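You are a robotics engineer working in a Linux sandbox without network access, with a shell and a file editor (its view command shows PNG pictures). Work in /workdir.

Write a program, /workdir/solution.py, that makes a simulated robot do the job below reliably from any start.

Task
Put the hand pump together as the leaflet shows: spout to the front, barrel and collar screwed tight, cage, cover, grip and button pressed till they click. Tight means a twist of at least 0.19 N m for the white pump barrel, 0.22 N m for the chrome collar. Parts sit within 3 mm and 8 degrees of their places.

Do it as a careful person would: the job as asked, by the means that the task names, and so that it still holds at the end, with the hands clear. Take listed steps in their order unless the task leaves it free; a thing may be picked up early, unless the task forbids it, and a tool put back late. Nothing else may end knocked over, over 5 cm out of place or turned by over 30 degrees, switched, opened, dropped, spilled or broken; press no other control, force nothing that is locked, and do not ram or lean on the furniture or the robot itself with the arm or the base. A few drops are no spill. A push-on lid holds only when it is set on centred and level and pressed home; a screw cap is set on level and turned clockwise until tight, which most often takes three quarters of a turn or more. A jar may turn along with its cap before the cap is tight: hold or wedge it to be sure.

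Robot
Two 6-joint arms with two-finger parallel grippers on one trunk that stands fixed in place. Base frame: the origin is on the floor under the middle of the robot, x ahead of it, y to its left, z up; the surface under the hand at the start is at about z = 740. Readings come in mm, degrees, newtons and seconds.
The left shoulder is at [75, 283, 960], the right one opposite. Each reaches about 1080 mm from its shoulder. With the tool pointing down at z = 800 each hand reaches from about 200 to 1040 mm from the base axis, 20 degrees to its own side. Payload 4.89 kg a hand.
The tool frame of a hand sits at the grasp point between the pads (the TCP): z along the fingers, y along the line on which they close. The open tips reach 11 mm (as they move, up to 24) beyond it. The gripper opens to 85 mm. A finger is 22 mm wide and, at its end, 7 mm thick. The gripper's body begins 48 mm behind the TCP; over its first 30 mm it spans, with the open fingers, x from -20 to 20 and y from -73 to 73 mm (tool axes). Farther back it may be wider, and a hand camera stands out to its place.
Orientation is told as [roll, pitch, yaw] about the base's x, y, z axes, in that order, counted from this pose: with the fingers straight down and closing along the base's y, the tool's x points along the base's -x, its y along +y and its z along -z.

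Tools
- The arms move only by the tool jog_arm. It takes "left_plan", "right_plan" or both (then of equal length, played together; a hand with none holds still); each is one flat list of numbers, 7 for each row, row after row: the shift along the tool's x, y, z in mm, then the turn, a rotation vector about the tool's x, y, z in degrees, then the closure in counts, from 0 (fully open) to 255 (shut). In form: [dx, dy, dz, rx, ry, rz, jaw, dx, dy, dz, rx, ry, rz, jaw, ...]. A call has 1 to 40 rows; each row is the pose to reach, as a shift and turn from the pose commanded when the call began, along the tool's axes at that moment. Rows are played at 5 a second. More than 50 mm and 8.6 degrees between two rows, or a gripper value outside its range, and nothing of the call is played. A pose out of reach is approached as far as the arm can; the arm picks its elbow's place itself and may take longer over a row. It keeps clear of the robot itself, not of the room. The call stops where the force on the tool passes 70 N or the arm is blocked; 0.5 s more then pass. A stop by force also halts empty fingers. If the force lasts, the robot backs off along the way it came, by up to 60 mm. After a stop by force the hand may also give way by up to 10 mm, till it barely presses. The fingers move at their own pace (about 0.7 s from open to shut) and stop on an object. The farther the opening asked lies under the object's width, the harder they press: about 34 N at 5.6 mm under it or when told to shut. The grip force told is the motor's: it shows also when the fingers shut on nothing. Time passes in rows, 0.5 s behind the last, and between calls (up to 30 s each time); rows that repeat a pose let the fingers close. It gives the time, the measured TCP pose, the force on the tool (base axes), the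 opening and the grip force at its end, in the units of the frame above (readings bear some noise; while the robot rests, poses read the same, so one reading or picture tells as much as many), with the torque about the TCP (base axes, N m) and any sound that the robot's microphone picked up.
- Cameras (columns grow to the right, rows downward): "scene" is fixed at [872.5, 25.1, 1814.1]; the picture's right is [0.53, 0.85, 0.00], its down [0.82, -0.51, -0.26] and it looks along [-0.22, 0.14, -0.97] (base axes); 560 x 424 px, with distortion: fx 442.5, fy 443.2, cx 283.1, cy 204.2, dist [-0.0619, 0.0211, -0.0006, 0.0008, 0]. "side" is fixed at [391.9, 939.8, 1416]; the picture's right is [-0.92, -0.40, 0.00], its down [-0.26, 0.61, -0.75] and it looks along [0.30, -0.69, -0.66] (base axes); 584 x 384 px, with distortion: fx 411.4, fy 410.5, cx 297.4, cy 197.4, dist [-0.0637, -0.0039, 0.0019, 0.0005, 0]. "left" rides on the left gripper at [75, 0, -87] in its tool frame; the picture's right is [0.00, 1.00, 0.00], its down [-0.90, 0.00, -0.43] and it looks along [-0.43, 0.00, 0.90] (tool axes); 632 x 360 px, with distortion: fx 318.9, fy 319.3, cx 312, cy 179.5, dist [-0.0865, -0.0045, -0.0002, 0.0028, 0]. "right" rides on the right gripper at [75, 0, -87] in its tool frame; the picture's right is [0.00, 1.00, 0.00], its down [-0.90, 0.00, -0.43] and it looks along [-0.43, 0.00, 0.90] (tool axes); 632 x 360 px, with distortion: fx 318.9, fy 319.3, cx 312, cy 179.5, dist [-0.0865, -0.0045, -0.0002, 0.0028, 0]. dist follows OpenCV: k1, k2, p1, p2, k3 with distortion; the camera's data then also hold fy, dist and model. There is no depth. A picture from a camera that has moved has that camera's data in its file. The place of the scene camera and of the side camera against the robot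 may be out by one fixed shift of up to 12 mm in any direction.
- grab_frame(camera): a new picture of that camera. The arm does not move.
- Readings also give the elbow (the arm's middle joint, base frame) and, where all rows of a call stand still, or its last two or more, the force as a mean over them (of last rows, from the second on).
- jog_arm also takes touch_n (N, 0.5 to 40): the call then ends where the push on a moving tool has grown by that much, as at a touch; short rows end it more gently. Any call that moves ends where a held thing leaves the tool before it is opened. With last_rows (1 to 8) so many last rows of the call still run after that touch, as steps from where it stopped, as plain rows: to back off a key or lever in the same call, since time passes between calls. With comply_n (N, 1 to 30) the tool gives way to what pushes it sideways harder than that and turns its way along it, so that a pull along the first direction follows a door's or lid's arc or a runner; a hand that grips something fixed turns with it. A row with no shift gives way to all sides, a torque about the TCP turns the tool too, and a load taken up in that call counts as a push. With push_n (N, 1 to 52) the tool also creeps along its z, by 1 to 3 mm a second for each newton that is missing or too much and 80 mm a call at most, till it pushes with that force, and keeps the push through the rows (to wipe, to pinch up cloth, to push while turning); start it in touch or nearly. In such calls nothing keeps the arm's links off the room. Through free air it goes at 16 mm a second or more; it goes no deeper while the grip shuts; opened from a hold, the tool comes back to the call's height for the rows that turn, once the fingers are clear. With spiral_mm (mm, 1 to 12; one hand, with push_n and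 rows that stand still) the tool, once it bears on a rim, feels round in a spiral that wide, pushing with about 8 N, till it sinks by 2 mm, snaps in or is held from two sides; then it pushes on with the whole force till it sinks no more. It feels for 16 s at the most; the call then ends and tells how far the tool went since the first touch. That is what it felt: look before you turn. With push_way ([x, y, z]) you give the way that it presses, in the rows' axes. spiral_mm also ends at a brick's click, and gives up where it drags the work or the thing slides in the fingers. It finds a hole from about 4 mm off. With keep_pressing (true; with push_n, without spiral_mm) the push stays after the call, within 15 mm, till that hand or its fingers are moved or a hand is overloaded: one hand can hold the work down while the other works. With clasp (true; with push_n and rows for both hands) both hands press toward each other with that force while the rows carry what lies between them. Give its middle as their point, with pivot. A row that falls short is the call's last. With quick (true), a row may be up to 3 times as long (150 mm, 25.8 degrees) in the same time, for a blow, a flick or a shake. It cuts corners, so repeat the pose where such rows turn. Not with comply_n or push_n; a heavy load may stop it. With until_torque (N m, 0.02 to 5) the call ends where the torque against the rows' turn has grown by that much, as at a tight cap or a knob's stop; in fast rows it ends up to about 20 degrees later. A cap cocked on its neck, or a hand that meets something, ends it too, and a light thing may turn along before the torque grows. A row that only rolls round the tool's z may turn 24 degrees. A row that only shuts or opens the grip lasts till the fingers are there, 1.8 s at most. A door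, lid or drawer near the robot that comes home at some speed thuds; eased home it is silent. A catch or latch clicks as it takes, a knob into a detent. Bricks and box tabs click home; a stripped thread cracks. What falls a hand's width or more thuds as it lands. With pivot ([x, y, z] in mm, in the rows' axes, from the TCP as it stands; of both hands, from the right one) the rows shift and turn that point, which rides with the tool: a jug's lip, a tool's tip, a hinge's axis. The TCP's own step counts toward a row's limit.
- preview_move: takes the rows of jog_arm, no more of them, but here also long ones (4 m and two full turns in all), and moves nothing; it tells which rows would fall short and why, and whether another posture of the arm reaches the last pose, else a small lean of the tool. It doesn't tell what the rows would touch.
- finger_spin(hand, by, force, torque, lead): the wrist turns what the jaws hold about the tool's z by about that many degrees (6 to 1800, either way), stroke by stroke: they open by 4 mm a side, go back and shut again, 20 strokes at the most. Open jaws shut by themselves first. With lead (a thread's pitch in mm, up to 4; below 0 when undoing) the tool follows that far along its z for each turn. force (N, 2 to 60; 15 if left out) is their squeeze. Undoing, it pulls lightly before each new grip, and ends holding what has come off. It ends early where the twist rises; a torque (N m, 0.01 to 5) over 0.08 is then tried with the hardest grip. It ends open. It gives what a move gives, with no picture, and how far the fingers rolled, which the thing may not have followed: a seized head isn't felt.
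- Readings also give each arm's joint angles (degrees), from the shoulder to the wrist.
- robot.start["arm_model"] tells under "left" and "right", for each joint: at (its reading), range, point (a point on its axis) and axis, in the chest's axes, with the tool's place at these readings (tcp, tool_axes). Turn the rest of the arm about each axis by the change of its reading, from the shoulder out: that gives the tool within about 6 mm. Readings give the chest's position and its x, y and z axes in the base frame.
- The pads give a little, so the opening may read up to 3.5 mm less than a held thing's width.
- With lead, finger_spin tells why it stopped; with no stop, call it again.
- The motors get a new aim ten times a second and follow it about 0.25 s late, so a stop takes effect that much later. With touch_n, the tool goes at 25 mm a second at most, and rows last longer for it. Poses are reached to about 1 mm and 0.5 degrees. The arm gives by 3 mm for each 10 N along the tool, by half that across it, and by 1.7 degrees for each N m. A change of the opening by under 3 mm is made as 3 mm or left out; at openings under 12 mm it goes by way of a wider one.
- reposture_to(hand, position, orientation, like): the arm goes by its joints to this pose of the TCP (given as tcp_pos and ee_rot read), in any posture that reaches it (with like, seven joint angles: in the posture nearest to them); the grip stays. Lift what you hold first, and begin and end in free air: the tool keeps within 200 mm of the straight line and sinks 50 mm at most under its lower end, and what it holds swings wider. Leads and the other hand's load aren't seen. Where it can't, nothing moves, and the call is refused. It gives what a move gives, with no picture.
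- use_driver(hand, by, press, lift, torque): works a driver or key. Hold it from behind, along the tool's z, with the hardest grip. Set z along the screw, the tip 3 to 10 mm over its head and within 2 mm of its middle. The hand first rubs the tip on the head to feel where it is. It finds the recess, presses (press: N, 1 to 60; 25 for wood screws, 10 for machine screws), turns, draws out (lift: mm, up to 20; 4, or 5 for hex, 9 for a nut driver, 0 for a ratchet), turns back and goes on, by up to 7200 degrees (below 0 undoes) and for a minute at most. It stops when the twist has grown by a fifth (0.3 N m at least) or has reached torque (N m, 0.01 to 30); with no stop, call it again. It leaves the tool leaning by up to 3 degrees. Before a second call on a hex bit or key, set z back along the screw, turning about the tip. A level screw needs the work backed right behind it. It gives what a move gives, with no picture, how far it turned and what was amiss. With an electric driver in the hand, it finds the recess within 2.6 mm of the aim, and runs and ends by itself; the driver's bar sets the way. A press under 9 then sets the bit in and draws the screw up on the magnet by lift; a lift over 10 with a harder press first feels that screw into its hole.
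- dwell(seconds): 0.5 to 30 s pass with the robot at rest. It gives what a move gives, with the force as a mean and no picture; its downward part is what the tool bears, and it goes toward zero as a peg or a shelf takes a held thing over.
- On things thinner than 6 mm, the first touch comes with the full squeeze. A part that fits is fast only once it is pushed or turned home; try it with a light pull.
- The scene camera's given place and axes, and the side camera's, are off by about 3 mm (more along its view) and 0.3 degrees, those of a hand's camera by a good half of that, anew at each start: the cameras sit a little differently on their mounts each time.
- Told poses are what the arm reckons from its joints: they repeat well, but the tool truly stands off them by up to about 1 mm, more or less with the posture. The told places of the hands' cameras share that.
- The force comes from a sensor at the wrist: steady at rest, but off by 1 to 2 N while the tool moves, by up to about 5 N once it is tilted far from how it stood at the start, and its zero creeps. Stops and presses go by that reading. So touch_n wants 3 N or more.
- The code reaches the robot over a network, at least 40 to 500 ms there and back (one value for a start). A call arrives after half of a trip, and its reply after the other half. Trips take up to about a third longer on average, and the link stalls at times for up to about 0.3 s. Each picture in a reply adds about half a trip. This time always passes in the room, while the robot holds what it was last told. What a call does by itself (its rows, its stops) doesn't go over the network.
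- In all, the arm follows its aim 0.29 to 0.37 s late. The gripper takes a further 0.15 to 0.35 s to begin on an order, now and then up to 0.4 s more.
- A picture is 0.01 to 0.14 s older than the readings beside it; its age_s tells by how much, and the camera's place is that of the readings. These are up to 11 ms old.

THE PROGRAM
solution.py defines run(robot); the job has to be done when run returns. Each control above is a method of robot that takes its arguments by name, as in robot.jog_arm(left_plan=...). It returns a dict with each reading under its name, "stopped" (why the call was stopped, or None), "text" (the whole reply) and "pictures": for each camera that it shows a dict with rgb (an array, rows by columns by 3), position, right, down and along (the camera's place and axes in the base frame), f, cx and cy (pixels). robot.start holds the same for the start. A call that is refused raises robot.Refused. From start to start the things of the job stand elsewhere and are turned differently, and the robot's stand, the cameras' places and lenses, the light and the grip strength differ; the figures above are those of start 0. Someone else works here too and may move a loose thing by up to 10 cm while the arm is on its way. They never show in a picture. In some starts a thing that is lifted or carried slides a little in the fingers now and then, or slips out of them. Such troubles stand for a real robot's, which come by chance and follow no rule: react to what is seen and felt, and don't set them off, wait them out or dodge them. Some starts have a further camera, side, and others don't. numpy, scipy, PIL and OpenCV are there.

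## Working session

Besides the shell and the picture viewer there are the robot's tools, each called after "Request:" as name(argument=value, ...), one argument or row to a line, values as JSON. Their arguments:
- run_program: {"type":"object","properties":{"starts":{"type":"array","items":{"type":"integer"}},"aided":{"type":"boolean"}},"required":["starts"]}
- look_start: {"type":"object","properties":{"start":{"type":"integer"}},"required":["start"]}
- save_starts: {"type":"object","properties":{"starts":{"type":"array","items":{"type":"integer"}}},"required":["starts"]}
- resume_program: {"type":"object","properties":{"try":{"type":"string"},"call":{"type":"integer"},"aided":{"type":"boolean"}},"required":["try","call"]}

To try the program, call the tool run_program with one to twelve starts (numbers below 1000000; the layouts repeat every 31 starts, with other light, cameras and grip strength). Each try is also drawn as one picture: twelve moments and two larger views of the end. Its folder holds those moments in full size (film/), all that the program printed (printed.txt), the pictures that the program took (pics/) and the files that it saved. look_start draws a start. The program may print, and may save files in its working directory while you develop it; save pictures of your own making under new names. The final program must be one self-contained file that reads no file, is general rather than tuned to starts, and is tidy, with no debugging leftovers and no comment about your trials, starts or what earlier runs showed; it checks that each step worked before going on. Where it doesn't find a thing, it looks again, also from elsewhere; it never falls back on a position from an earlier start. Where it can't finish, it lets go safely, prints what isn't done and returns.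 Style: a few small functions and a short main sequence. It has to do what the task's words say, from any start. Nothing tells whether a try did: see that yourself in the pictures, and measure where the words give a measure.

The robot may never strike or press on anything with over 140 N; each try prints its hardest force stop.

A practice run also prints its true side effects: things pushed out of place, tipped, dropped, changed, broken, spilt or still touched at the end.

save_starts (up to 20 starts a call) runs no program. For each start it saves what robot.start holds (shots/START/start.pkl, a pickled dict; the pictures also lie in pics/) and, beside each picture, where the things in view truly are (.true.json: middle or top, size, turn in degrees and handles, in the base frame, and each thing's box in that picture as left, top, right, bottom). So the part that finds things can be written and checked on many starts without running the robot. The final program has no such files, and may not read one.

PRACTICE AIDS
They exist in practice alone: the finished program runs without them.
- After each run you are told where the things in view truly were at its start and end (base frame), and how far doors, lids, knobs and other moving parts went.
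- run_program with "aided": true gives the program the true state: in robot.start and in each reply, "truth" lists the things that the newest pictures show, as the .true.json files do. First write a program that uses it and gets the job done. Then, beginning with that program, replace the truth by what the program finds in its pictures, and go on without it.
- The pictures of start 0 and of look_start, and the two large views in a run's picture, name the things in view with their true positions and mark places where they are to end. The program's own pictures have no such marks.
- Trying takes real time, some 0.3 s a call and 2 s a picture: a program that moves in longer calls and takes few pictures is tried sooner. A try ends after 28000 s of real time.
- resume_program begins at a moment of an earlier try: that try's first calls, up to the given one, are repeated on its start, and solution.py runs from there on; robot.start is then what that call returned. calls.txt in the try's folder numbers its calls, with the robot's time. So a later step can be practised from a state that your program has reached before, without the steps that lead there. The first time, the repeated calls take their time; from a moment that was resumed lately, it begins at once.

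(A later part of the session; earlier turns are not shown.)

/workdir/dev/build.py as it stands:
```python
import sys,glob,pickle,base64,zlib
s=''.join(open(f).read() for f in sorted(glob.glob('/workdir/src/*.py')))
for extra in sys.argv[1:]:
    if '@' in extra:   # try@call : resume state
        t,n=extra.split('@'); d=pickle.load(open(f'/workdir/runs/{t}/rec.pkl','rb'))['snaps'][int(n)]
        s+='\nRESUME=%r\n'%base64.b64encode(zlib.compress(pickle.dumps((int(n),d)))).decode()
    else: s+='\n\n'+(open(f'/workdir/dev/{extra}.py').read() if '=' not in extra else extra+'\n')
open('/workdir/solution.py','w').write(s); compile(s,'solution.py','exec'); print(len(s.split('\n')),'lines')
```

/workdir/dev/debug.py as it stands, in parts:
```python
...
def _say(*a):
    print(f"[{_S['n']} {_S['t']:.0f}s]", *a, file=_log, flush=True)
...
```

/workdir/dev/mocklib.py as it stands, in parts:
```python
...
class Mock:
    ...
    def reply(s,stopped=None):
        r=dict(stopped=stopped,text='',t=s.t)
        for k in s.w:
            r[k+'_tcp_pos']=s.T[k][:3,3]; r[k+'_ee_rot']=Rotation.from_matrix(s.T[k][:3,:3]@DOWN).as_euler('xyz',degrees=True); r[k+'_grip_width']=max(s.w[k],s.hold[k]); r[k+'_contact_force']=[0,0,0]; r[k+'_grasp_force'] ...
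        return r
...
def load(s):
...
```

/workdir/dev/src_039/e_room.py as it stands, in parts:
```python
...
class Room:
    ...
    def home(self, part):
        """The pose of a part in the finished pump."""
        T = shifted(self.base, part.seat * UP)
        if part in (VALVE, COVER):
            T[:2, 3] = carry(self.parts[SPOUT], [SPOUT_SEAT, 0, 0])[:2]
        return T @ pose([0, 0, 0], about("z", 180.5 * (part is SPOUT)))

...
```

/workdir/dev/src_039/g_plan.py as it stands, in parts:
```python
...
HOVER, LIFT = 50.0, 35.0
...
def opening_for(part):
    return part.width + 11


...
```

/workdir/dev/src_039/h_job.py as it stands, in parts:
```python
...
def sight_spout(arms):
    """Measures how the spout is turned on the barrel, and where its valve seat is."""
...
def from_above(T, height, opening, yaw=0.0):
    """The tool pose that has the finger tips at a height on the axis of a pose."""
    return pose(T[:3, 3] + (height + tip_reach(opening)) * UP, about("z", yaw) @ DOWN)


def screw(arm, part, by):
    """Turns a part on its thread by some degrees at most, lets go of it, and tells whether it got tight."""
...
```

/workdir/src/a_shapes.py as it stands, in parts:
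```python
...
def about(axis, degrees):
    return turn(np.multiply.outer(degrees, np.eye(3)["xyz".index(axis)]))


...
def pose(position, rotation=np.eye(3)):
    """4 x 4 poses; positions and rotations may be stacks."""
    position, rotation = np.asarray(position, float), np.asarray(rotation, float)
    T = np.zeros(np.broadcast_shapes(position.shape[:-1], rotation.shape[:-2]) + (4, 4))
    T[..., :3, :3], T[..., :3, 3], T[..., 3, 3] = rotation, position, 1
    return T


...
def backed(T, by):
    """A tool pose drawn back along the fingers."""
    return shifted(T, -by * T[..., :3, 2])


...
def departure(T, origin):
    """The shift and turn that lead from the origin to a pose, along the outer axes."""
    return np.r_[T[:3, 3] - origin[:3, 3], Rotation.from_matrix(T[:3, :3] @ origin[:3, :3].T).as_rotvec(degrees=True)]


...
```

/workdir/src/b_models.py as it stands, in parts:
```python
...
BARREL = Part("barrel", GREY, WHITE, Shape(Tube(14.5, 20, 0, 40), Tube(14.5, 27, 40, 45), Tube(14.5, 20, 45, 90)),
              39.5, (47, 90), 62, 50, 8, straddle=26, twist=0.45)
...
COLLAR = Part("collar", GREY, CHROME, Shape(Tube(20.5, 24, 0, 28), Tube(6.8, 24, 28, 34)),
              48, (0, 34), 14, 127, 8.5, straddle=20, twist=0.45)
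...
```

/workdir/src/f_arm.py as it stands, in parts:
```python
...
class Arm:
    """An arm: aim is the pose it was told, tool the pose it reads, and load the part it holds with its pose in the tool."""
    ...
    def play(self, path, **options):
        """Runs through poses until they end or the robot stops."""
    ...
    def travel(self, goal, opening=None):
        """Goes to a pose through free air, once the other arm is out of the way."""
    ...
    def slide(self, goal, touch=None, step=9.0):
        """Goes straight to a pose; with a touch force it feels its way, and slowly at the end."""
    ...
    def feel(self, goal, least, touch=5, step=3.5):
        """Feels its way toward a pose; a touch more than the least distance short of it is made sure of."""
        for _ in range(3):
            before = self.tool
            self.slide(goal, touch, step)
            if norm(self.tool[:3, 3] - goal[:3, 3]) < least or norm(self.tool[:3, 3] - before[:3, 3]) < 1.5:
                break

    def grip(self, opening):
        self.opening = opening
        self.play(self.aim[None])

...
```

```bash
cd /workdir
cat > dev/t_twist.py <<'E'
def _peek(arm):
    arm.robot.grab_frame(camera='left'); t=_S['truth']
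    return '/'.join('%.0f'%t[k]['yaw'] for k in (('barrel','collar','spout') if COLLAR in arm.room.fitted else ('barrel',)))
def _read(self, reply, _f=Arm.read):
    _f(self, reply); self.tz = reply[self.side+'_ft_torque'][2]
Arm.read=_read
def tighten(arm, part):
    grasp = from_above(arm.room.home(part), part.tips, part.width)
    arm.travel(backed(grasp, HOVER), opening_for(part) + 6)
    _say('TW', part.name, 'before', _peek(arm))
    arm.feel(grasp, 2, step=9)
    ok = screw(arm, part, 720)
    _say('TW', part.name, 'spun', ok, _peek(arm))
    arm.travel(backed(grasp, HOVER), opening_for(part) + 6)
    arm.feel(grasp, 2, step=9)
    zero = arm.tz
    arm.grip(part.width - 14); y0=arm.tool
    line = ['grip %.2f %s' % (arm.tz - zero, _peek(arm))]
    for k in range(24):
        arm.play((arm.aim @ pose([0, 0, 0], about('z', 1.2)))[None])
        line.append('%.1f:%.2f:%s' % (departure(arm.tool, y0)[5], arm.tz - zero, _peek(arm)))
        if abs(arm.tz - zero) > (0.5 if part is BARREL else 0.4): break
    arm.grip(opening_for(part) + 6)
    _say('TW', part.name, *line, 'open', _peek(arm))
    arm.slide(backed(arm.aim, HOVER - 10))
    if part is COLLAR:
        sight_spout([arm, arm.other]); raise SystemExit
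E
python3 dev/build.py debug t_twist
```

```text
1806 lines
```

Request:
run_program(
  starts=[1015,1018,1012,126,24,131],
  aided=true,
)

```text
start 1015: the program ran to its end; ended at 915 s after 352 calls; force stops 0; side effects: none; picture: runs/040_start1015/film.png
truly, at the start (base frame, mm): blue valve ball middle [604.0, 410.0, 748.0], turned 90.0 degrees; black gasket middle [935.0, -2.0, 742.0], turned 82.0 degrees; chrome spout middle [689.0, 607.0, 758.0], turned -94.0 degrees; green outlet valve middle [781.0, -44.0, 757.0], turned -126.0 degrees; orange plunger middle [856.0, 268.0, 789.0], turned 107.0 degrees; grey guide bush middle [942.0, 175.0, 748.0], turned -77.0 degrees; red rod seal middle [631.0, -84.0, 750.0], turned -95.0 degrees; yellow ball cage middle [613.0, 38.0, 759.0], turned -90.0 degrees; white pump barrel middle [717.0, 468.0, 785.0], turned -87.0 degrees; chrome valve cover middle [696.0, -65.0, 759.0], turned -133.0 degrees; chrome collar middle [748.0, 113.0, 765.0], turned -90.0 degrees; black ribbed grip middle [605.0, 489.0, 750.0], turned -75.0 degrees; grey grip button middle [731.0, 26.0, 761.0], turned 38.0 degrees; small draining board middle [718.0, 38.0, 750.0], turned -90.0 degrees
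truly, at the end (base frame, mm): blue valve ball middle [744.0, 280.0, 809.0], turned 73.0 degrees; black gasket middle [743.0, 281.0, 837.0], turned 105.0 degrees; chrome spout middle [709.0, 280.0, 857.0], turned -90.0 degrees; green outlet valve middle [782.0, -45.0, 757.0], turned -126.0 degrees; orange plunger middle [745.0, 280.0, 871.0], turned 102.0 degrees; grey guide bush middle [744.0, 280.0, 881.0], turned -75.0 degrees; red rod seal middle [744.0, 280.0, 892.0], turned -108.0 degrees; yellow ball cage middle [744.0, 280.0, 811.0], turned -60.0 degrees; white pump barrel middle [744.0, 280.0, 835.0], turned -102.0 degrees; chrome valve cover middle [697.0, -66.0, 759.0], turned -133.0 degrees; chrome collar middle [744.0, 280.0, 884.0], turned -86.0 degrees; black ribbed grip middle [605.0, 489.0, 750.0], turned -75.0 degrees; grey grip button middle [730.0, 25.0, 760.0], turned 37.0 degrees; small draining board middle [719.0, 37.0, 750.0], turned -90.0 degrees; hand pump leaflet middle [890.0, 528.0, 873.0], turned -91.0 degrees
the fingers did not get the seal
the seal slipped out of the fingers

start 1018: the program ran to its end; ended at 1093 s after 388 calls; force stops 0; side effects: none; picture: runs/040_start1018/film.png
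truly, at the start (base frame, mm): blue valve ball middle [678.0, 291.0, 748.0], turned 70.0 degrees; black gasket middle [962.0, 99.0, 747.0], turned -26.0 degrees; chrome spout middle [764.0, 549.0, 758.0], turned -93.0 degrees; green outlet valve middle [752.0, 156.0, 757.0], turned 123.0 degrees; orange plunger middle [715.0, 235.0, 789.0], turned 85.0 degrees; grey guide bush middle [753.0, -107.0, 748.0], turned 176.0 degrees; red rod seal middle [839.0, 184.0, 742.0], turned 15.0 degrees; yellow ball cage middle [689.0, 45.0, 759.0], turned -90.0 degrees; white pump barrel middle [774.0, 434.0, 767.0], turned -134.0 degrees; chrome valve cover middle [759.0, -35.0, 759.0], turned -90.0 degrees; chrome collar middle [824.0, 120.0, 765.0], turned -90.0 degrees; black ribbed grip middle [673.0, 412.0, 750.0], turned 148.0 degrees; grey grip button middle [812.0, 21.0, 760.0], turned -113.0 degrees; small draining board middle [794.0, 45.0, 750.0], turned -90.0 degrees; hand pump leaflet middle [947.0, 543.0, 873.0], turned -90.0 degrees
truly, at the end (base frame, mm): blue valve ball middle [794.0, 280.0, 809.0], turned 64.0 degrees; black gasket middle [794.0, 281.0, 837.0], turned -47.0 degrees; chrome spout middle [760.0, 280.0, 857.0], turned -91.0 degrees; green outlet valve middle [752.0, 156.0, 757.0], turned 123.0 degrees; orange plunger middle [793.0, 280.0, 871.0], turned 85.0 degrees; grey guide bush middle [793.0, 280.0, 881.0], turned -160.0 degrees; red rod seal middle [793.0, 280.0, 892.0], turned -66.0 degrees; yellow ball cage middle [794.0, 280.0, 811.0], turned -75.0 degrees; white pump barrel middle [794.0, 280.0, 835.0], turned 43.0 degrees; chrome valve cover middle [759.0, -35.0, 759.0], turned -90.0 degrees; chrome collar middle [794.0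, 280.0, 884.0], turned -104.0 degrees; black ribbed grip middle [673.0, 412.0, 750.0], turned 148.0 degrees; grey grip button middle [812.0, 21.0, 760.0], turned -113.0 degrees; small draining board middle [794.0, 45.0, 750.0], turned -90.0 degrees; hand pump leaflet middle [947.0, 543.0, 873.0], turned -90.0 degrees
the gasket slipped out of the fingers

start 1012: the program ran to its end; ended at 971 s after 379 calls; force stops 0; side effects: none; picture: runs/040_start1012/film.png
truly, at the start (base frame, mm): blue valve ball middle [565.0, 11.0, 748.0], turned -116.0 degrees; black gasket middle [840.0, 252.0, 742.0], turned 166.0 degrees; chrome spout middle [667.0, 640.0, 758.0], turned -102.0 degrees; green outlet valve middle [578.0, 73.0, 749.0], turned -64.0 degrees; orange plunger middle [657.0, -105.0, 789.0], turned 170.0 degrees; grey guide bush middle [901.0, 49.0, 753.0], turned -19.0 degrees; red rod seal middle [665.0, 214.0, 742.0], turned 25.0 degrees; yellow ball cage middle [639.0, 45.0, 759.0], turned -90.0 degrees; white pump barrel middle [677.0, 429.0, 785.0], turned -81.0 degrees; chrome valve cover middle [730.0, -101.0, 752.0], turned 1.0 degrees; chrome collar middle [774.0, 120.0, 765.0], turned -90.0 degrees; black ribbed grip middle [633.0, 520.0, 750.0], turned 76.0 degrees; grey grip button middle [779.0, 40.0, 763.0], turned -90.0 degrees; hand pump leaflet middle [887.0, 521.0, 873.0], turned -88.0 degrees; small draining board middle [744.0, 45.0, 750.0], turned -90.0 degrees
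truly, at the end (base frame, mm): blue valve ball middle [744.0, 280.0, 809.0], turned -89.0 degrees; black gasket middle [743.0, 280.0, 837.0], turned -126.0 degrees; chrome spout middle [710.0, 280.0, 857.0], turned -89.0 degrees; green outlet valve middle [578.0, 73.0, 749.0], turned -64.0 degrees; orange plunger middle [745.0, 280.0, 871.0], turned -160.0 degrees; grey guide bush middle [744.0, 279.0, 881.0], turned -29.0 degrees; red rod seal middle [744.0, 280.0, 892.0], turned 12.0 degrees; yellow ball cage middle [744.0, 280.0, 811.0], turned -69.0 degrees; white pump barrel middle [744.0, 280.0, 835.0], turned -96.0 degrees; chrome valve cover middle [730.0, -101.0, 752.0], turned 1.0 degrees; chrome collar middle [744.0, 280.0, 884.0], turned -83.0 degrees; black ribbed grip middle [633.0, 520.0, 750.0], turned 76.0 degrees; grey grip button middle [779.0, 40.0, 763.0], turned -90.0 degrees; small draining board middle [744.0, 45.0, 750.0], turned -90.0 degrees; hand pump leaflet middle [887.0, 521.0, 873.0], turned -88.0 degrees

start 126: the program ran to its end; ended at 1189 s after 416 calls; force stops 0; side effects: none; picture: runs/040_start126/film.png
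truly, at the start (base frame, mm): blue valve ball middle [618.0, 74.0, 748.0], turned -35.0 degrees; black gasket middle [951.0, -156.0, 746.0], turned -116.0 degrees; chrome spout middle [747.0, 398.0, 758.0], turned -102.0 degrees; green outlet valve middle [815.0, -274.0, 757.0], turned 136.0 degrees; orange plunger middle [924.0, 71.0, 789.0], turned 155.0 degrees; grey guide bush middle [866.0, 73.0, 748.0], turned -72.0 degrees; red rod seal middle [893.0, -41.0, 750.0], turned 83.0 degrees; yellow ball cage middle [671.0, -168.0, 759.0], turned -87.0 degrees; white pump barrel middle [656.0, 183.0, 785.0], turned -120.0 degrees; chrome valve cover middle [725.0, -213.0, 759.0], turned -163.0 degrees; chrome collar middle [802.0, -87.0, 765.0], turned -87.0 degrees; black ribbed grip middle [741.0, 229.0, 750.0], turned -179.0 degrees; grey grip button middle [811.0, -166.0, 763.0], turned -87.0 degrees; small draining board middle [776.0, -163.0, 750.0], turned -87.0 degrees
truly, at the end (base frame, mm): blue valve ball middle [794.0, 80.0, 809.0], turned -11.0 degrees; black gasket middle [794.0, 81.0, 837.0], turned -86.0 degrees; chrome spout middle [759.0, 80.0, 857.0], turned -89.0 degrees; green outlet valve middle [815.0, -273.0, 757.0], turned 136.0 degrees; orange plunger middle [794.0, 80.0, 871.0], turned 116.0 degrees; grey guide bush middle [794.0, 80.0, 881.0], turned -79.0 degrees; red rod seal middle [794.0, 80.0, 892.0], turned 65.0 degrees; yellow ball cage middle [794.0, 80.0, 811.0], turned -48.0 degrees; white pump barrel middle [794.0, 80.0, 835.0], turned -111.0 degrees; chrome valve cover middle [725.0, -212.0, 759.0], turned -163.0 degrees; chrome collar middle [794.0, 80.0, 884.0], turned -73.0 degrees; black ribbed grip middle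 [741.0, 229.0, 750.0], turned -179.0 degrees; grey grip button middle [811.0, -166.0, 763.0], turned -87.0 degrees; small draining board middle [776.0, -162.0, 750.0], turned -87.0 degrees; hand pump leaflet middle [938.0, 339.0, 873.0], turned -91.0 degrees
the bush slipped out of the fingers

start 24: the program ran to its end; ended at 1118 s after 412 calls; force stops 0; side effects: none; picture: runs/040_start24/film.png
truly, at the start (base frame, mm): blue valve ball middle [910.0, -158.0, 756.0], turned -153.0 degrees; black gasket middle [886.0, 124.0, 742.0], turned -103.0 degrees; chrome spout middle [700.0, 573.0, 758.0], turned 25.0 degrees; green outlet valve middle [975.0, -14.0, 749.0], turned 80.0 degrees; orange plunger middle [999.0, -163.0, 789.0], turned 64.0 degrees; grey guide bush middle [700.0, 112.0, 748.0], turned -175.0 degrees; red rod seal middle [777.0, 256.0, 742.0], turned -75.0 degrees; yellow ball cage middle [661.0, -61.0, 759.0], turned -92.0 degrees; white pump barrel middle [686.0, 224.0, 785.0], turned -121.0 degrees; chrome valve cover middle [728.0, -121.0, 759.0], turned -30.0 degrees; chrome collar middle [799.0, 9.0, 765.0], turned -92.0 degrees; black ribbed grip middle [718.0, 452.0, 750.0], turned -122.0 degrees; grey grip button middle [788.0, -87.0, 761.0], turned 92.0 degrees; hand pump leaflet middle [938.0, 428.0, 873.0], turned -87.0 degrees; small draining board middle [766.0, -65.0, 750.0], turned -92.0 degrees
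truly, at the end (base frame, mm): black gasket middle [795.0, 181.0, 837.0], turned -50.0 degrees; chrome spout middle [759.0, 180.0, 857.0], turned -89.0 degrees; green outlet valve middle [975.0, -14.0, 749.0], turned 80.0 degrees; orange plunger middle [794.0, 179.0, 871.0], turned 114.0 degrees; grey guide bush middle [794.0, 180.0, 881.0], turned -177.0 degrees; red rod seal middle [794.0, 180.0, 892.0], turned 12.0 degrees; yellow ball cage middle [794.0, 180.0, 811.0], turned -62.0 degrees; white pump barrel middle [794.0, 180.0, 835.0], turned -112.0 degrees; chrome valve cover middle [728.0, -121.0, 759.0], turned -30.0 degrees; chrome collar middle [794.0, 180.0, 884.0], turned -86.0 degrees; black ribbed grip middle [718.0, 452.0, 750.0], turned -122.0 degrees; grey grip button middle [788.0, -87.0, 761.0], turned 92.0 degrees; small draining board middle [766.0, -65.0, 750.0], turned -92.0 degrees; hand pump leaflet middle [938.0, 428.0, 873.0], turned -87.0 degrees

start 131: the program ran to its end; ended at 991 s after 375 calls; force stops 0; side effects: none; picture: runs/040_start131/film.png
truly, at the start (base frame, mm): blue valve ball middle [833.0, -263.0, 756.0], turned 101.0 degrees; black gasket middle [890.0, 7.0, 742.0], turned -83.0 degrees; chrome spout middle [655.0, 388.0, 758.0], turned -77.0 degrees; green outlet valve middle [736.0, -252.0, 757.0], turned 148.0 degrees; orange plunger middle [911.0, -163.0, 789.0], turned 41.0 degrees; grey guide bush middle [605.0, -266.0, 756.0], turned 84.0 degrees; red rod seal middle [657.0, -6.0, 742.0], turned -42.0 degrees; yellow ball cage middle [600.0, -181.0, 759.0], turned -45.0 degrees; white pump barrel middle [668.0, 194.0, 785.0], turned -83.0 degrees; chrome valve cover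 middle [671.0, -211.0, 759.0], turned 37.0 degrees; chrome collar middle [738.0, -105.0, 765.0], turned 96.0 degrees; black ribbed grip middle [642.0, 294.0, 750.0], turned -134.0 degrees; grey grip button middle [749.0, -164.0, 763.0], turned -90.0 degrees; small draining board middle [714.0, -159.0, 750.0], turned -90.0 degrees
truly, at the end (base frame, mm): blue valve ball middle [744.0, 80.0, 809.0], turned 120.0 degrees; black gasket middle [744.0, 81.0, 837.0], turned -103.0 degrees; chrome spout middle [709.0, 80.0, 857.0], turned -90.0 degrees; green outlet valve middle [736.0, -252.0, 757.0], turned 148.0 degrees; orange plunger middle [754.0, -7.0, 765.0], turned -12.0 degrees; grey guide bush middle [750.0, -21.0, 763.0], turned 159.0 degrees; red rod seal middle [790.0, -20.0, 742.0], turned 172.0 degrees; yellow ball cage middle [744.0, 80.0, 811.0], turned -12.0 degrees; white pump barrel middle [744.0, 80.0, 835.0], turned -69.0 degrees; chrome valve cover middle [671.0, -211.0, 759.0], turned 37.0 degrees; chrome collar middle [744.0, 80.0, 884.0], turned 100.0 degrees; black ribbed grip middle [642.0, 294.0, 750.0], turned -134.0 degrees; grey grip button middle [749.0, -164.0, 763.0], turned -90.0 degrees; small draining board middle [714.0, -159.0, 750.0], turned -90.0 degrees; hand pump leaflet middle [878.0, 331.0, 873.0], turned -86.0 degrees
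```

```bash
cd /workdir; awk '/INSTALL plunger/{p=1} p' runs/040_start131/log.txt | cut -c1-215 | grep -v "examine" | head -120; python3 - <<'E'
import pickle
d=pickle.load(open('/workdir/runs/040_start131/rec.pkl','rb')); last=None
for v in d['views']:
    t=v['truth']; x=[(k,t[k]['centre'],t[k]['tilt']) for k in ('plunger','bush','seal') if k in t]
    if x!=last: print(v['n'],v['by'],x)
    last=x
E
```

```text
[214 557s] ==== INSTALL plunger last jog_arm
[215 560s]      . jog l 9  [ 876.4 -140.3  881. ] [-23.6  -4.4  45.8] F [-0.6 -0.1  0.2] w 84.5 0.1 
[217 566s]      . jog l 24  [ 877.1 -139.9  881.2] [  24.    -1.7 -120.3] F [-0.5  0.1  0.2] w 84.5 0.1 
[219 569s]      . jog l 12  [ 876.1 -139.8  846.3] [  7.4 -35.1 -47. ] F [-1.3  0.2  0.2] w 84.5 0.0 
[220 569s] located plunger at [ 911.6 -163.3  789. ] tilt 0.0 err [ 0.6 -0.3 -0. ] true tilt 0
[220 569s] pick left plunger lean 38 tool tilt 38 [-12.5   7.2  82.9]
[221 574s]      . jog l 5  [ 871.9 -142.6  862.8] [  0.  -37.7 -27.1] F [-1.5  0.6 -0.3] w 23.5 0.1 
[223 576s]      . jog l 2  [ 885.3 -149.7  842.5] [  0.  -37.6 -27.1] F [-1.2  0.7  0.4] w 23.5 0.0 
[224 578s]      . jog l 6 {'touch_n': 4} [ 898.5 -156.7  823.1] [  0.  -37.7 -27.1] F [-0.9 -0.1  0.7] w 23.5 0.1 
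[225 579s]      . jog l 1  [ 898.5 -156.8  823. ] [  0.  -37.7 -27.1] F [-0.8 -0.1  0.7] w 12.1 40.6 
[226 581s]      . jog l 4  [ 898.7 -156.8  857.6] [  0.  -37.6 -27.1] F [-0.9  0.   0.1] w 12.1 40.2 
[226 581s] set_down left [712. 224. 740.] tilt 0
[227 590s]      . jog l 40  [697.4 227.6 868.9] [ -0.1 -37.3 -16.5] F [-0.8 -0.4 -0.1] w 12.1 39.9 
[228 592s]      . jog l 3  [697.1 227.5 858.5] [  0.1 -37.6 -16.6] F [-1.5  0.   0.7] w 12.1 40.3 
[229 592s]   hold plunger at [711.1 223.4 824.5] tilt 0.1 err [ 1.1 -0.6  0.5] true tilt 0 changed [0. 0. 0. 0. 0. 0.]
[230 593s]      . jog l 3  [697.8 228.1 837.3] [  0.1 -37.7 -16.6] F [-1.1  0.   0.4] w 12.1 40.6 
[231 595s]      . jog l 5 {'touch_n': 4} [698.  228.  823.2] [  0.1 -37.7 -16.6] F [-1.1  0.3  1.7] w 12.1 40.6 stopped in row 5 (left hand): the force on the tool changed by as much as was asked; the commanded pose
[232 596s]      . jog l 1  [697.9 228.  823.2] [  0.1 -37.7 -16.6] F [-1.1  0.3  1. ] w 20.5 0.1 
[233 598s]      . jog l 3  [674.  235.2 854.1] [  0.1 -37.7 -16.6] F [-1.4  0.2 -0.4] w 20.5 0.0 
[234 600s]      . jog l 8  [711.9 223.5 859.2] [ -0.2   0.  -15. ] F [-0.1  0.3  0. ] w 84.7 0.0 
[236 605s]      . jog l 18  [711.9 223.4 859.3] [ -0.1   0.1 104.9] F [ 0.1 -0.1 -0.3] w 84.7 0.0 
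[238 610s]      . jog l 21  [712.  223.4 859.6] [ -0.2   0.  -57.6] F [-0.2  0.2  0. ] w 84.7 0.1 
[239 613s]      . jog l 12  [712.1 224.  859.1] [  -0.1   -0.1 -135. ] F [ 0.   0.  -0.1] w 84.7 0.1 
[240 613s] located plunger at [711.4 223.7 789. ] tilt 0.0 err [ 0.4 -0.3 -0. ] true tilt 0
[240 613s] pick left plunger lean 0 tool tilt 0 [ 0.   0.  96.3]
[241 620s]      . jog l 23  [711.3 223.8 885.8] [ 0.2  0.  -3.2] F [0.5 0.1 0. ] w 23.5 0.1 
[243 621s]      . jog l 2  [711.3 223.5 861.8] [ 0.2  0.  -3.2] F [0.3 0.3 0.3] w 23.5 0.1 
[244 623s]      . jog l 6 {'touch_n': 4} [711.  223.4 836.1] [ 0.2  0.  -3.2] F [0.3 0.4 0.4] w 23.5 0.1 
[245 625s]      . jog l 1  [711.  223.4 835.8] [ 0.2  0.  -3.2] F [ 0.3 -0.2  0.1] w 11.7 41.3 
[246 626s]      . jog l 4  [711.1 223.6 871.1] [ 0.2  0.  -3.2] F [ 0.1  0.1 -0.3] w 11.7 40.8 
[246 626s] seat plunger
[247 631s]      . jog l 18  [744.1  80.9 997.9] [-0.2 -0.1 -0.1] F [ 0.   0.1 -0.3] w 11.7 41.4 
[248 631s]   hold plunger at [744.5  80.7 951.1] tilt 0.2 err [ 0.5 -0.3  0.1] true tilt 0 changed [0. 0. 0. 0. 0. 0.]
[249 633s]      . jog l 3  [744.2  80.9 981.6] [-0.2 -0.1 -0.1] F [ 0.3  0.4 -0.4] w 11.7 40.6 
[250 638s]      . jog l 21 {'touch_n': 5} [744.1  80.7 917.9] [-0.2 -0.1 -0.1] F [0.2 0.1 1. ] w 11.7 41.3 stopped in row 21 (left hand): the force on the tool changed by as much as was asked; the commanded pose now
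[250 638s] seated plunger [0.3 0.2 0.1]
[251 639s]      . jog l 1  [744.1  80.7 917.9] [-0.2 -0.1 -0.1] F [ 0.2 -0.1  0.1] w 20.5 0.1 
[252 640s]      . jog l 3  [744.1  81.  957.8] [-0.2 -0.1 -0.1] F [-0.1 -0.3 -0.2] w 20.5 0.0 
[253 642s]      . jog l 3  [744.3  80.3 967.9] [-0.2 -0.1 -0.1] F [ 0.5  0.1 -0.7] w 0.0 44.8 
[254 643s]      . jog l 2  [744.4  80.5 955.9] [ 0.2  0.2 -0.1] F [0.  0.  0.4] w 0.0 44.4 
[255 645s]      . jog l 6 {'touch_n': 7} [744.5  80.3 943.5] [ 0.2  0.2 -0.1] F [0.1 0.  1.7] w 0.0 44.5 stopped in row 6 (left hand): the force on the tool changed by as much as was asked; the commanded pose now li
[256 646s]      . jog l 2  [744.3  80.4 968.1] [ 0.2  0.2 -0.1] F [ 0.5  0.1 -0.2] w 0.0 45.1 
[256 646s] PUSHED plunger -0.5 clicked False
[256 646s] ==== INSTALL bush last jog_arm
[257 650s]      . jog l 14  [ 519.5  539.9 1059.3] [ 0.  -0.1  0.1] F [ 0.2 -0.8 -0.1] w 0.0 44.6 
[258 653s]      . jog r 13  [ 603.6 -265.6  826.4] [ 0.  -0.1 30.1] F [-0.7 -0.2  0.9] w 85.1 0.0 
[260 658s]      . jog r 18  [ 603.6 -265.6  826.6] [  0.2   0.1 -90. ] F [-0.4 -0.5  0.7] w 85.1 0.0 
[262 663s]      . jog r 21  [ 604.1 -266.   826.8] [-0.2 -0.1 72.7] F [-0.5 -0.3  0.7] w 85.1 0.0 
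[263 666s]      . jog r 12  [ 604.  -265.9  825.9] [  0.1   0.1 150.2] F [-0.3  0.3  1. ] w 85.1 0.0 
[264 666s] located bush at [ 605.4 -265.8  755.8] tilt 0.0 err [ 0.4  0.2 -0.2] true tilt 0
[264 666s] pick left bush lean 0 tool tilt 0 [ 0.   0.  31.6]
[265 680s]      . jog r 25  [ 520.3 -540.5 1059.9] [-0.1 -0.1  0.1] F [-0.7  0.1  0.4] w 85.1 0.1 
[266 685s]      . jog l 23  [ 605.5 -266.4  830.2] [ -0.3  -0.1 -38.8] F [ 0.2  0.  -0.2] w 47.5 0.1 
[268 686s]      . jog l 2  [ 605.8 -266.3  804.9] [ -0.3  -0.1 -38.8] F [0.4 0.1 0.3] w 47.5 0.1 
[269 689s]      . jog l 6 {'touch_n': 4} [ 605.5 -266.2  780. ] [  0.1  -0.1 -39.2] F [-0.2  0.1  0.2] w 47.5 0.0 
[270 691s]      . jog l 1  [ 605.5 -266.2  780.1] [  0.1  -0.1 -39.2] F [-0.5  0.4  0.4] w 36.7 54.9 
[271 692s]      . jog l 4  [ 605.2 -266.   814.4] [  0.1  -0.1 -39.2] F [-0.4  0.4 -0.9] w 36.7 54.4 
[271 692s] seat bush
[272 700s]      . jog l 35  [744.7  80.  974.9] [ 0.  -0.2 -0.1] F [ 0.1 -0.3 -0.4] w 36.7 55.1 
[273 700s]   hold bush at [744.4  80.  950.6] tilt 0.1 err [0.4 0.  0.6] true tilt 0 changed [0. 0. 0. 0. 0. 0.]
[274 702s]      . jog l 3  [744.6  80.1 957.4] [ 0.  -0.2 -0.1] F [-0.3  0.1 -0.1] w 36.7 54.5 
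[275 706s]      . jog l 18 {'touch_n': 5} [744.2  80.3 905.3] [ 0.  -0.1 -0.1] F [0.8 0.  0.8] w 36.7 55.0 stopped in row 18 (left hand): the force on the tool changed by as much as was asked; the commanded pose now
[275 706s] seated bush [-0.3  0.2  0.2]
[276 708s]      . jog l 1  [744.2  80.3 905.2] [ 0.  -0.1 -0.1] F [0.5 0.1 0.1] w 44.4 0.0 
[277 709s]      . jog l 3  [744.4  80.2 945.2] [ 0.  -0.1 -0.1] F [ 0.   0.2 -0.7] w 44.4 0.2 
[278 710s]      . jog l 3  [744.4  80.3 975.2] [ 0.  -0.1 -0.1] F [ 0.1  0.6 -1.1] w 16.5 0.0 
[279 712s]      . jog l 2  [744.3  80.1 962.8] [ 0.  -0.1 -0.1] F [-0.3  0.5  0.3] w 16.5 0.1 
[280 716s]      . jog l 17 {'touch_n': 7} [744.5  80.  913.4] [ 0.  -0.1 -0.1] F [ 0.2 -0.1  0.7] w 16.5 0.0 stopped in row 17 (left hand): the force on the tool changed by as much as was asked; the commanded pose n
[281 718s]      . jog l 4  [744.2  79.7 974.6] [ 0.  -0.1 -0.1] F [ 0.   0.  -0.6] w 16.5 0.1 
[281 718s] PUSHED bush 0.2 clicked False
[281 718s] ==== INSTALL seal last jog_arm
[282 720s]      . jog l 11  [656.3  -5.  811.9] [ 0.3  0.2 45.1] F [ 0.  -0.1  0.2] w 84.7 0.1 
[284 727s]      . jog l 25  [655.9  -4.8 842.5] [ -0.1   0.1 -90.2] F [ 0.3 -0.1  0.1] w 84.7 0.0 
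[286 732s]      . jog l 24  [622.6  18.8 799.2] [-29.2 -22.1  20.6] F [-0.9  0.4  0.8] w 84.7 0.2 
[287 732s] located seal at [656.7  -5.8 742.5] tilt 0.0 err [-0.3  0.2  0.5] true tilt 0
[287 732s] pick left seal lean 0 tool tilt 0 [ 0.   0.  24.3]
[288 738s]      . jog l 14  [656.6  -5.3 814. ] [0.  0.1 0.2] F [ 0.  -0.4  0.3] w 36.1 0.0 
[290 739s]      . jog l 2  [656.6  -5.7 789.4] [0.  0.1 0.2] F [0.5 0.1 0.2] w 36.1 0.1 
[291 741s]      . jog l 6 {'touch_n': 4} [656.6  -5.9 764.8] [0.  0.1 0.2] F [0.6 0.4 0.2] w 36.1 0.0 stopped in row 6 (left hand): the force on the tool changed by as much as was asked; the commanded pose now li
[292 744s]      . jog l 1  [656.4  -5.9 765.1] [0.  0.1 0.2] F [0.1 0.1 0.1] w 18.5 16.2 
[293 746s]      . jog l 4  [657.1  -6.  799.5] [0.  0.1 0.2] F [ 0.3  0.4 -1.2] w 18.7 13.7 
[293 746s] seat seal
[294 751s]      . jog l 19  [743.5  80.  967.2] [0.  0.1 0.2] F [ 0.  -0.4 -0.5] w 18.7 13.3 
[295 751s]   hold seal at [744.   80.  944.6] tilt 0.0 err [-0.   0.  -0.4] true tilt 0 changed [0. 0. 0. 0. 0. 0.]
[296 752s]      . jog l 3  [743.7  79.9 950. ] [0.  0.1 0.2] F [-0.4  0.1 -0.3] w 18.7 13.6 
[297 754s]      . jog l 13 {'touch_n': 5} [743.8  79.9 944.3] [0.  0.1 0.2] F [-0.4  0.4  0.2] w 18.7 13.6 stopped in row 5 (left hand): the force on the tool changed by as much as was asked; the commanded pose now 
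[297 754s] seated seal [ 0.  -0.2 30.2]
[298 755s]      . jog l 1  [743.8  79.9 944.3] [0.  0.1 0.2] F [-0.4  0.3  0.1] w 33.2 0.1 
[299 757s]      . jog l 3  [743.7  80.1 984.7] [0.  0.1 0.2] F [ 0.3 -0.1 -1. ] w 33.2 0.1 
[300 758s]      . jog l 3  [744.4  80.5 964.3] [ 0.   0.1 -0.3] F [-0.1  0.4  0.2] w 15.2 0.1 
[301 759s]      . jog l 2  [744.2  80.3 952.2] [ 0.   0.1 -0.3] F [0.3 0.5 0.4] w 15.2 0.1 
[302 762s]      . jog l 13 {'touch_n': 7} [744.5  79.4 928.6] [ 0.   0.1 -0.3] F [-0.1 -0.4 -0.8] w 16.5 3.8 stopped in row 10 (left hand): the force on the tool changed by as much as was asked; the commanded pose n
[303 764s]      . jog l 6 {'touch_n': 7} [744.3  79.4 920. ] [ 0.   0.1 -0.3] F [-0.1 -1.  -0.8] w 16.5 4.2 stopped in row 6 (left hand): the force on the tool changed by as much as was asked; the commanded pose now
[304 765s]      . jog l 3 {'touch_n': 7} [744.2  79.6 916. ] [-0.1  0.  -0.3] F [ 0.4 -0.8  3.3] w 16.1 3.2 
[305 767s]      . jog l 3  [744.5  80.3 961.9] [-0.2  0.1  0.2] F [ 0.  -0.5 -1.5] w 16.5 3.1 
[305 767s] PUSHED seal -2.3 clicked False
[305 767s] ==== INSTALL collar last jog_arm
[306 770s]      . jog l 10  [ 738.6 -104.2  833.3] [  0.3   0.1 -15. ] F [0.1 0.1 0.1] w 84.5 0.1  heard: thud, thud
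[308 774s]      . jog l 18  [ 738.8 -105.1  833.9] [  -0.1    0.2 -135. ] F [-0.2  0.  -0.5] w 84.5 0.1 
[310 780s]      . jog l 21  [ 738.3 -104.2  833.9] [ 0.2 -0.1 27.6] F [-0.1  0.2 -0.6] w 84.5 0.0 
[311 783s]      . jog l 12  [ 738.3 -104.5  834.1] [  0.   -0.2 104.9] F [ 0.2  0.1 -0.8] w 84.5 0.1 
[312 783s] located collar at [ 738. -105.  765.] tilt 0.0 err [-0. -0. -0.] true tilt 0
[312 783s] pick left collar lean 0 tool tilt 0 [ 0.   0.  35.2]
[313 790s]      . jog l 19  [ 737.9 -104.6  833. ] [  0.1  -0.1 -27.1] F [ 0.1  0.2 -0.5] w 59.6 0.1 
[315 791s]      . jog l 2  [ 738.2 -105.   808.1] [  0.1  -0.1 -27.1] F [-0.3  0.4  0.3] w 59.6 0.0 
[316 793s]      . jog l 6 {'touch_n': 4} [ 738.5 -104.8  783.1] [  0.1  -0.1 -27.1] F [ 0.   0.  -0.1] w 59.6 0.1 
[317 796s]      . jog l 1  [ 738.5 -104.8  783.1] [  0.1  -0.1 -27.1] F [ 0.1  0.2 -0.2] w 48.0 53.7 
[318 797s]      . jog l 4  [ 738.1 -104.7  818. ] [  0.1  -0.1 -27.1] F [ 0.1  0.2 -1.1] w 48.0 54.4 
[318 797s] seat collar
[319 802s]      . jog l 22  [744.5  79.9 977.5] [0.3 0.1 0.1] F [-0.4  0.2 -0.8] w 48.0 53.8 
[320 802s]   hold collar at [744.   80.  959.4] tilt 0.4 err [ 0.  -0.   0.4] true tilt 0 changed [0. 0. 0. 0. 0. 0.]
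[321 804s]      . jog l 3  [744.3  79.8 960.2] [ 0.  -0.3  0.1] F [0.3 0.2 0. ] w 48.0 54.8 
[322 808s]      . jog l 19 {'touch_n': 5} [744.3  80.3 908.5] [ 0.  -0.2  0.1] F [-0.2  0.4  0.3] w 48.0 53.9 stopped in row 17 (left hand): the force on the tool changed by as much as was asked; the commanded pose 
[322 808s] seated collar [-0.3  0.2  6.4]
[323 878s]      . fin l 0 {'by': 980, 'force': 30, 'torque': 0.45, 'lead': 2} [744.1  80.3 903. ] [  0.5  -0.5 -79.5] F [ 0.3  0.2 -0.5] w 70.8 0.2  fingers rolled: 980.0
[324 880s]      . jog l 3  [743.3  81.2 942.7] [  0.5  -0.6 -79.5] F [ 0.9  0.3 -0.6] w 70.8 0.0 
[325 884s]      . jog l 15  [744.6  79.8 992.4] [ 0.  -0.2  0.2] F [-0.3  0.4 -0.8] w 20.5 0.1 
[326 885s]      . jog l 2  [744.6  79.8 981.3] [ 0.  -0.2  0.2] F [-0.2  0.4 -0.4] w 20.5 0.0 
[327 890s]      . jog l 19 {'touch_n': 7} [744.2  80.2 925.8] [ 0.  -0.2  0.2] F [0.3 0.1 1.1] w 20.5 0.1 stopped in row 19 (left hand): the force on the tool changed by as much as was asked; the commanded pose now 
[328 891s]      . jog l 4  [744.1  80.1 993. ] [0.  0.3 0.2] F [ 0.1  0.  -0.7] w 20.5 0.1 
3 survey [('plunger', [911.0, -163.0, 789.0], 0), ('bush', [605.0, -266.0, 756.0], 0), ('seal', [657.0, -6.0, 742.0], 0)]
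229 check_hold [('plunger', [710.0, 224.0, 824.0], 0), ('bush', [605.0, -266.0, 756.0], 0), ('seal', [657.0, -6.0, 742.0], 0)]
235 look_at [('plunger', [711.0, 224.0, 789.0], 0), ('bush', [605.0, -266.0, 756.0], 0), ('seal', [657.0, -6.0, 742.0], 0)]
248 check_hold [('plunger', [744.0, 81.0, 951.0], 0), ('bush', [605.0, -266.0, 756.0], 0), ('seal', [657.0, -6.0, 742.0], 0)]
259 look_at [('plunger', [744.0, 81.0, 871.0], 0), ('bush', [605.0, -266.0, 756.0], 0), ('seal', [657.0, -6.0, 742.0], 0)]
273 check_hold [('plunger', [744.0, 81.0, 871.0], 0), ('bush', [744.0, 80.0, 950.0], 0), ('seal', [657.0, -6.0, 742.0], 0)]
283 look_at [('plunger', [744.0, 81.0, 871.0], 0), ('bush', [744.0, 80.0, 881.0], 0), ('seal', [657.0, -6.0, 742.0], 0)]
295 check_hold [('plunger', [744.0, 81.0, 871.0], 0), ('bush', [744.0, 80.0, 881.0], 0), ('seal', [744.0, 80.0, 945.0], 0)]
307 look_at [('plunger', [754.0, -7.0, 765.0], 85), ('bush', [750.0, -21.0, 763.0], 85), ('seal', [790.0, -20.0, 742.0], 0)]
```

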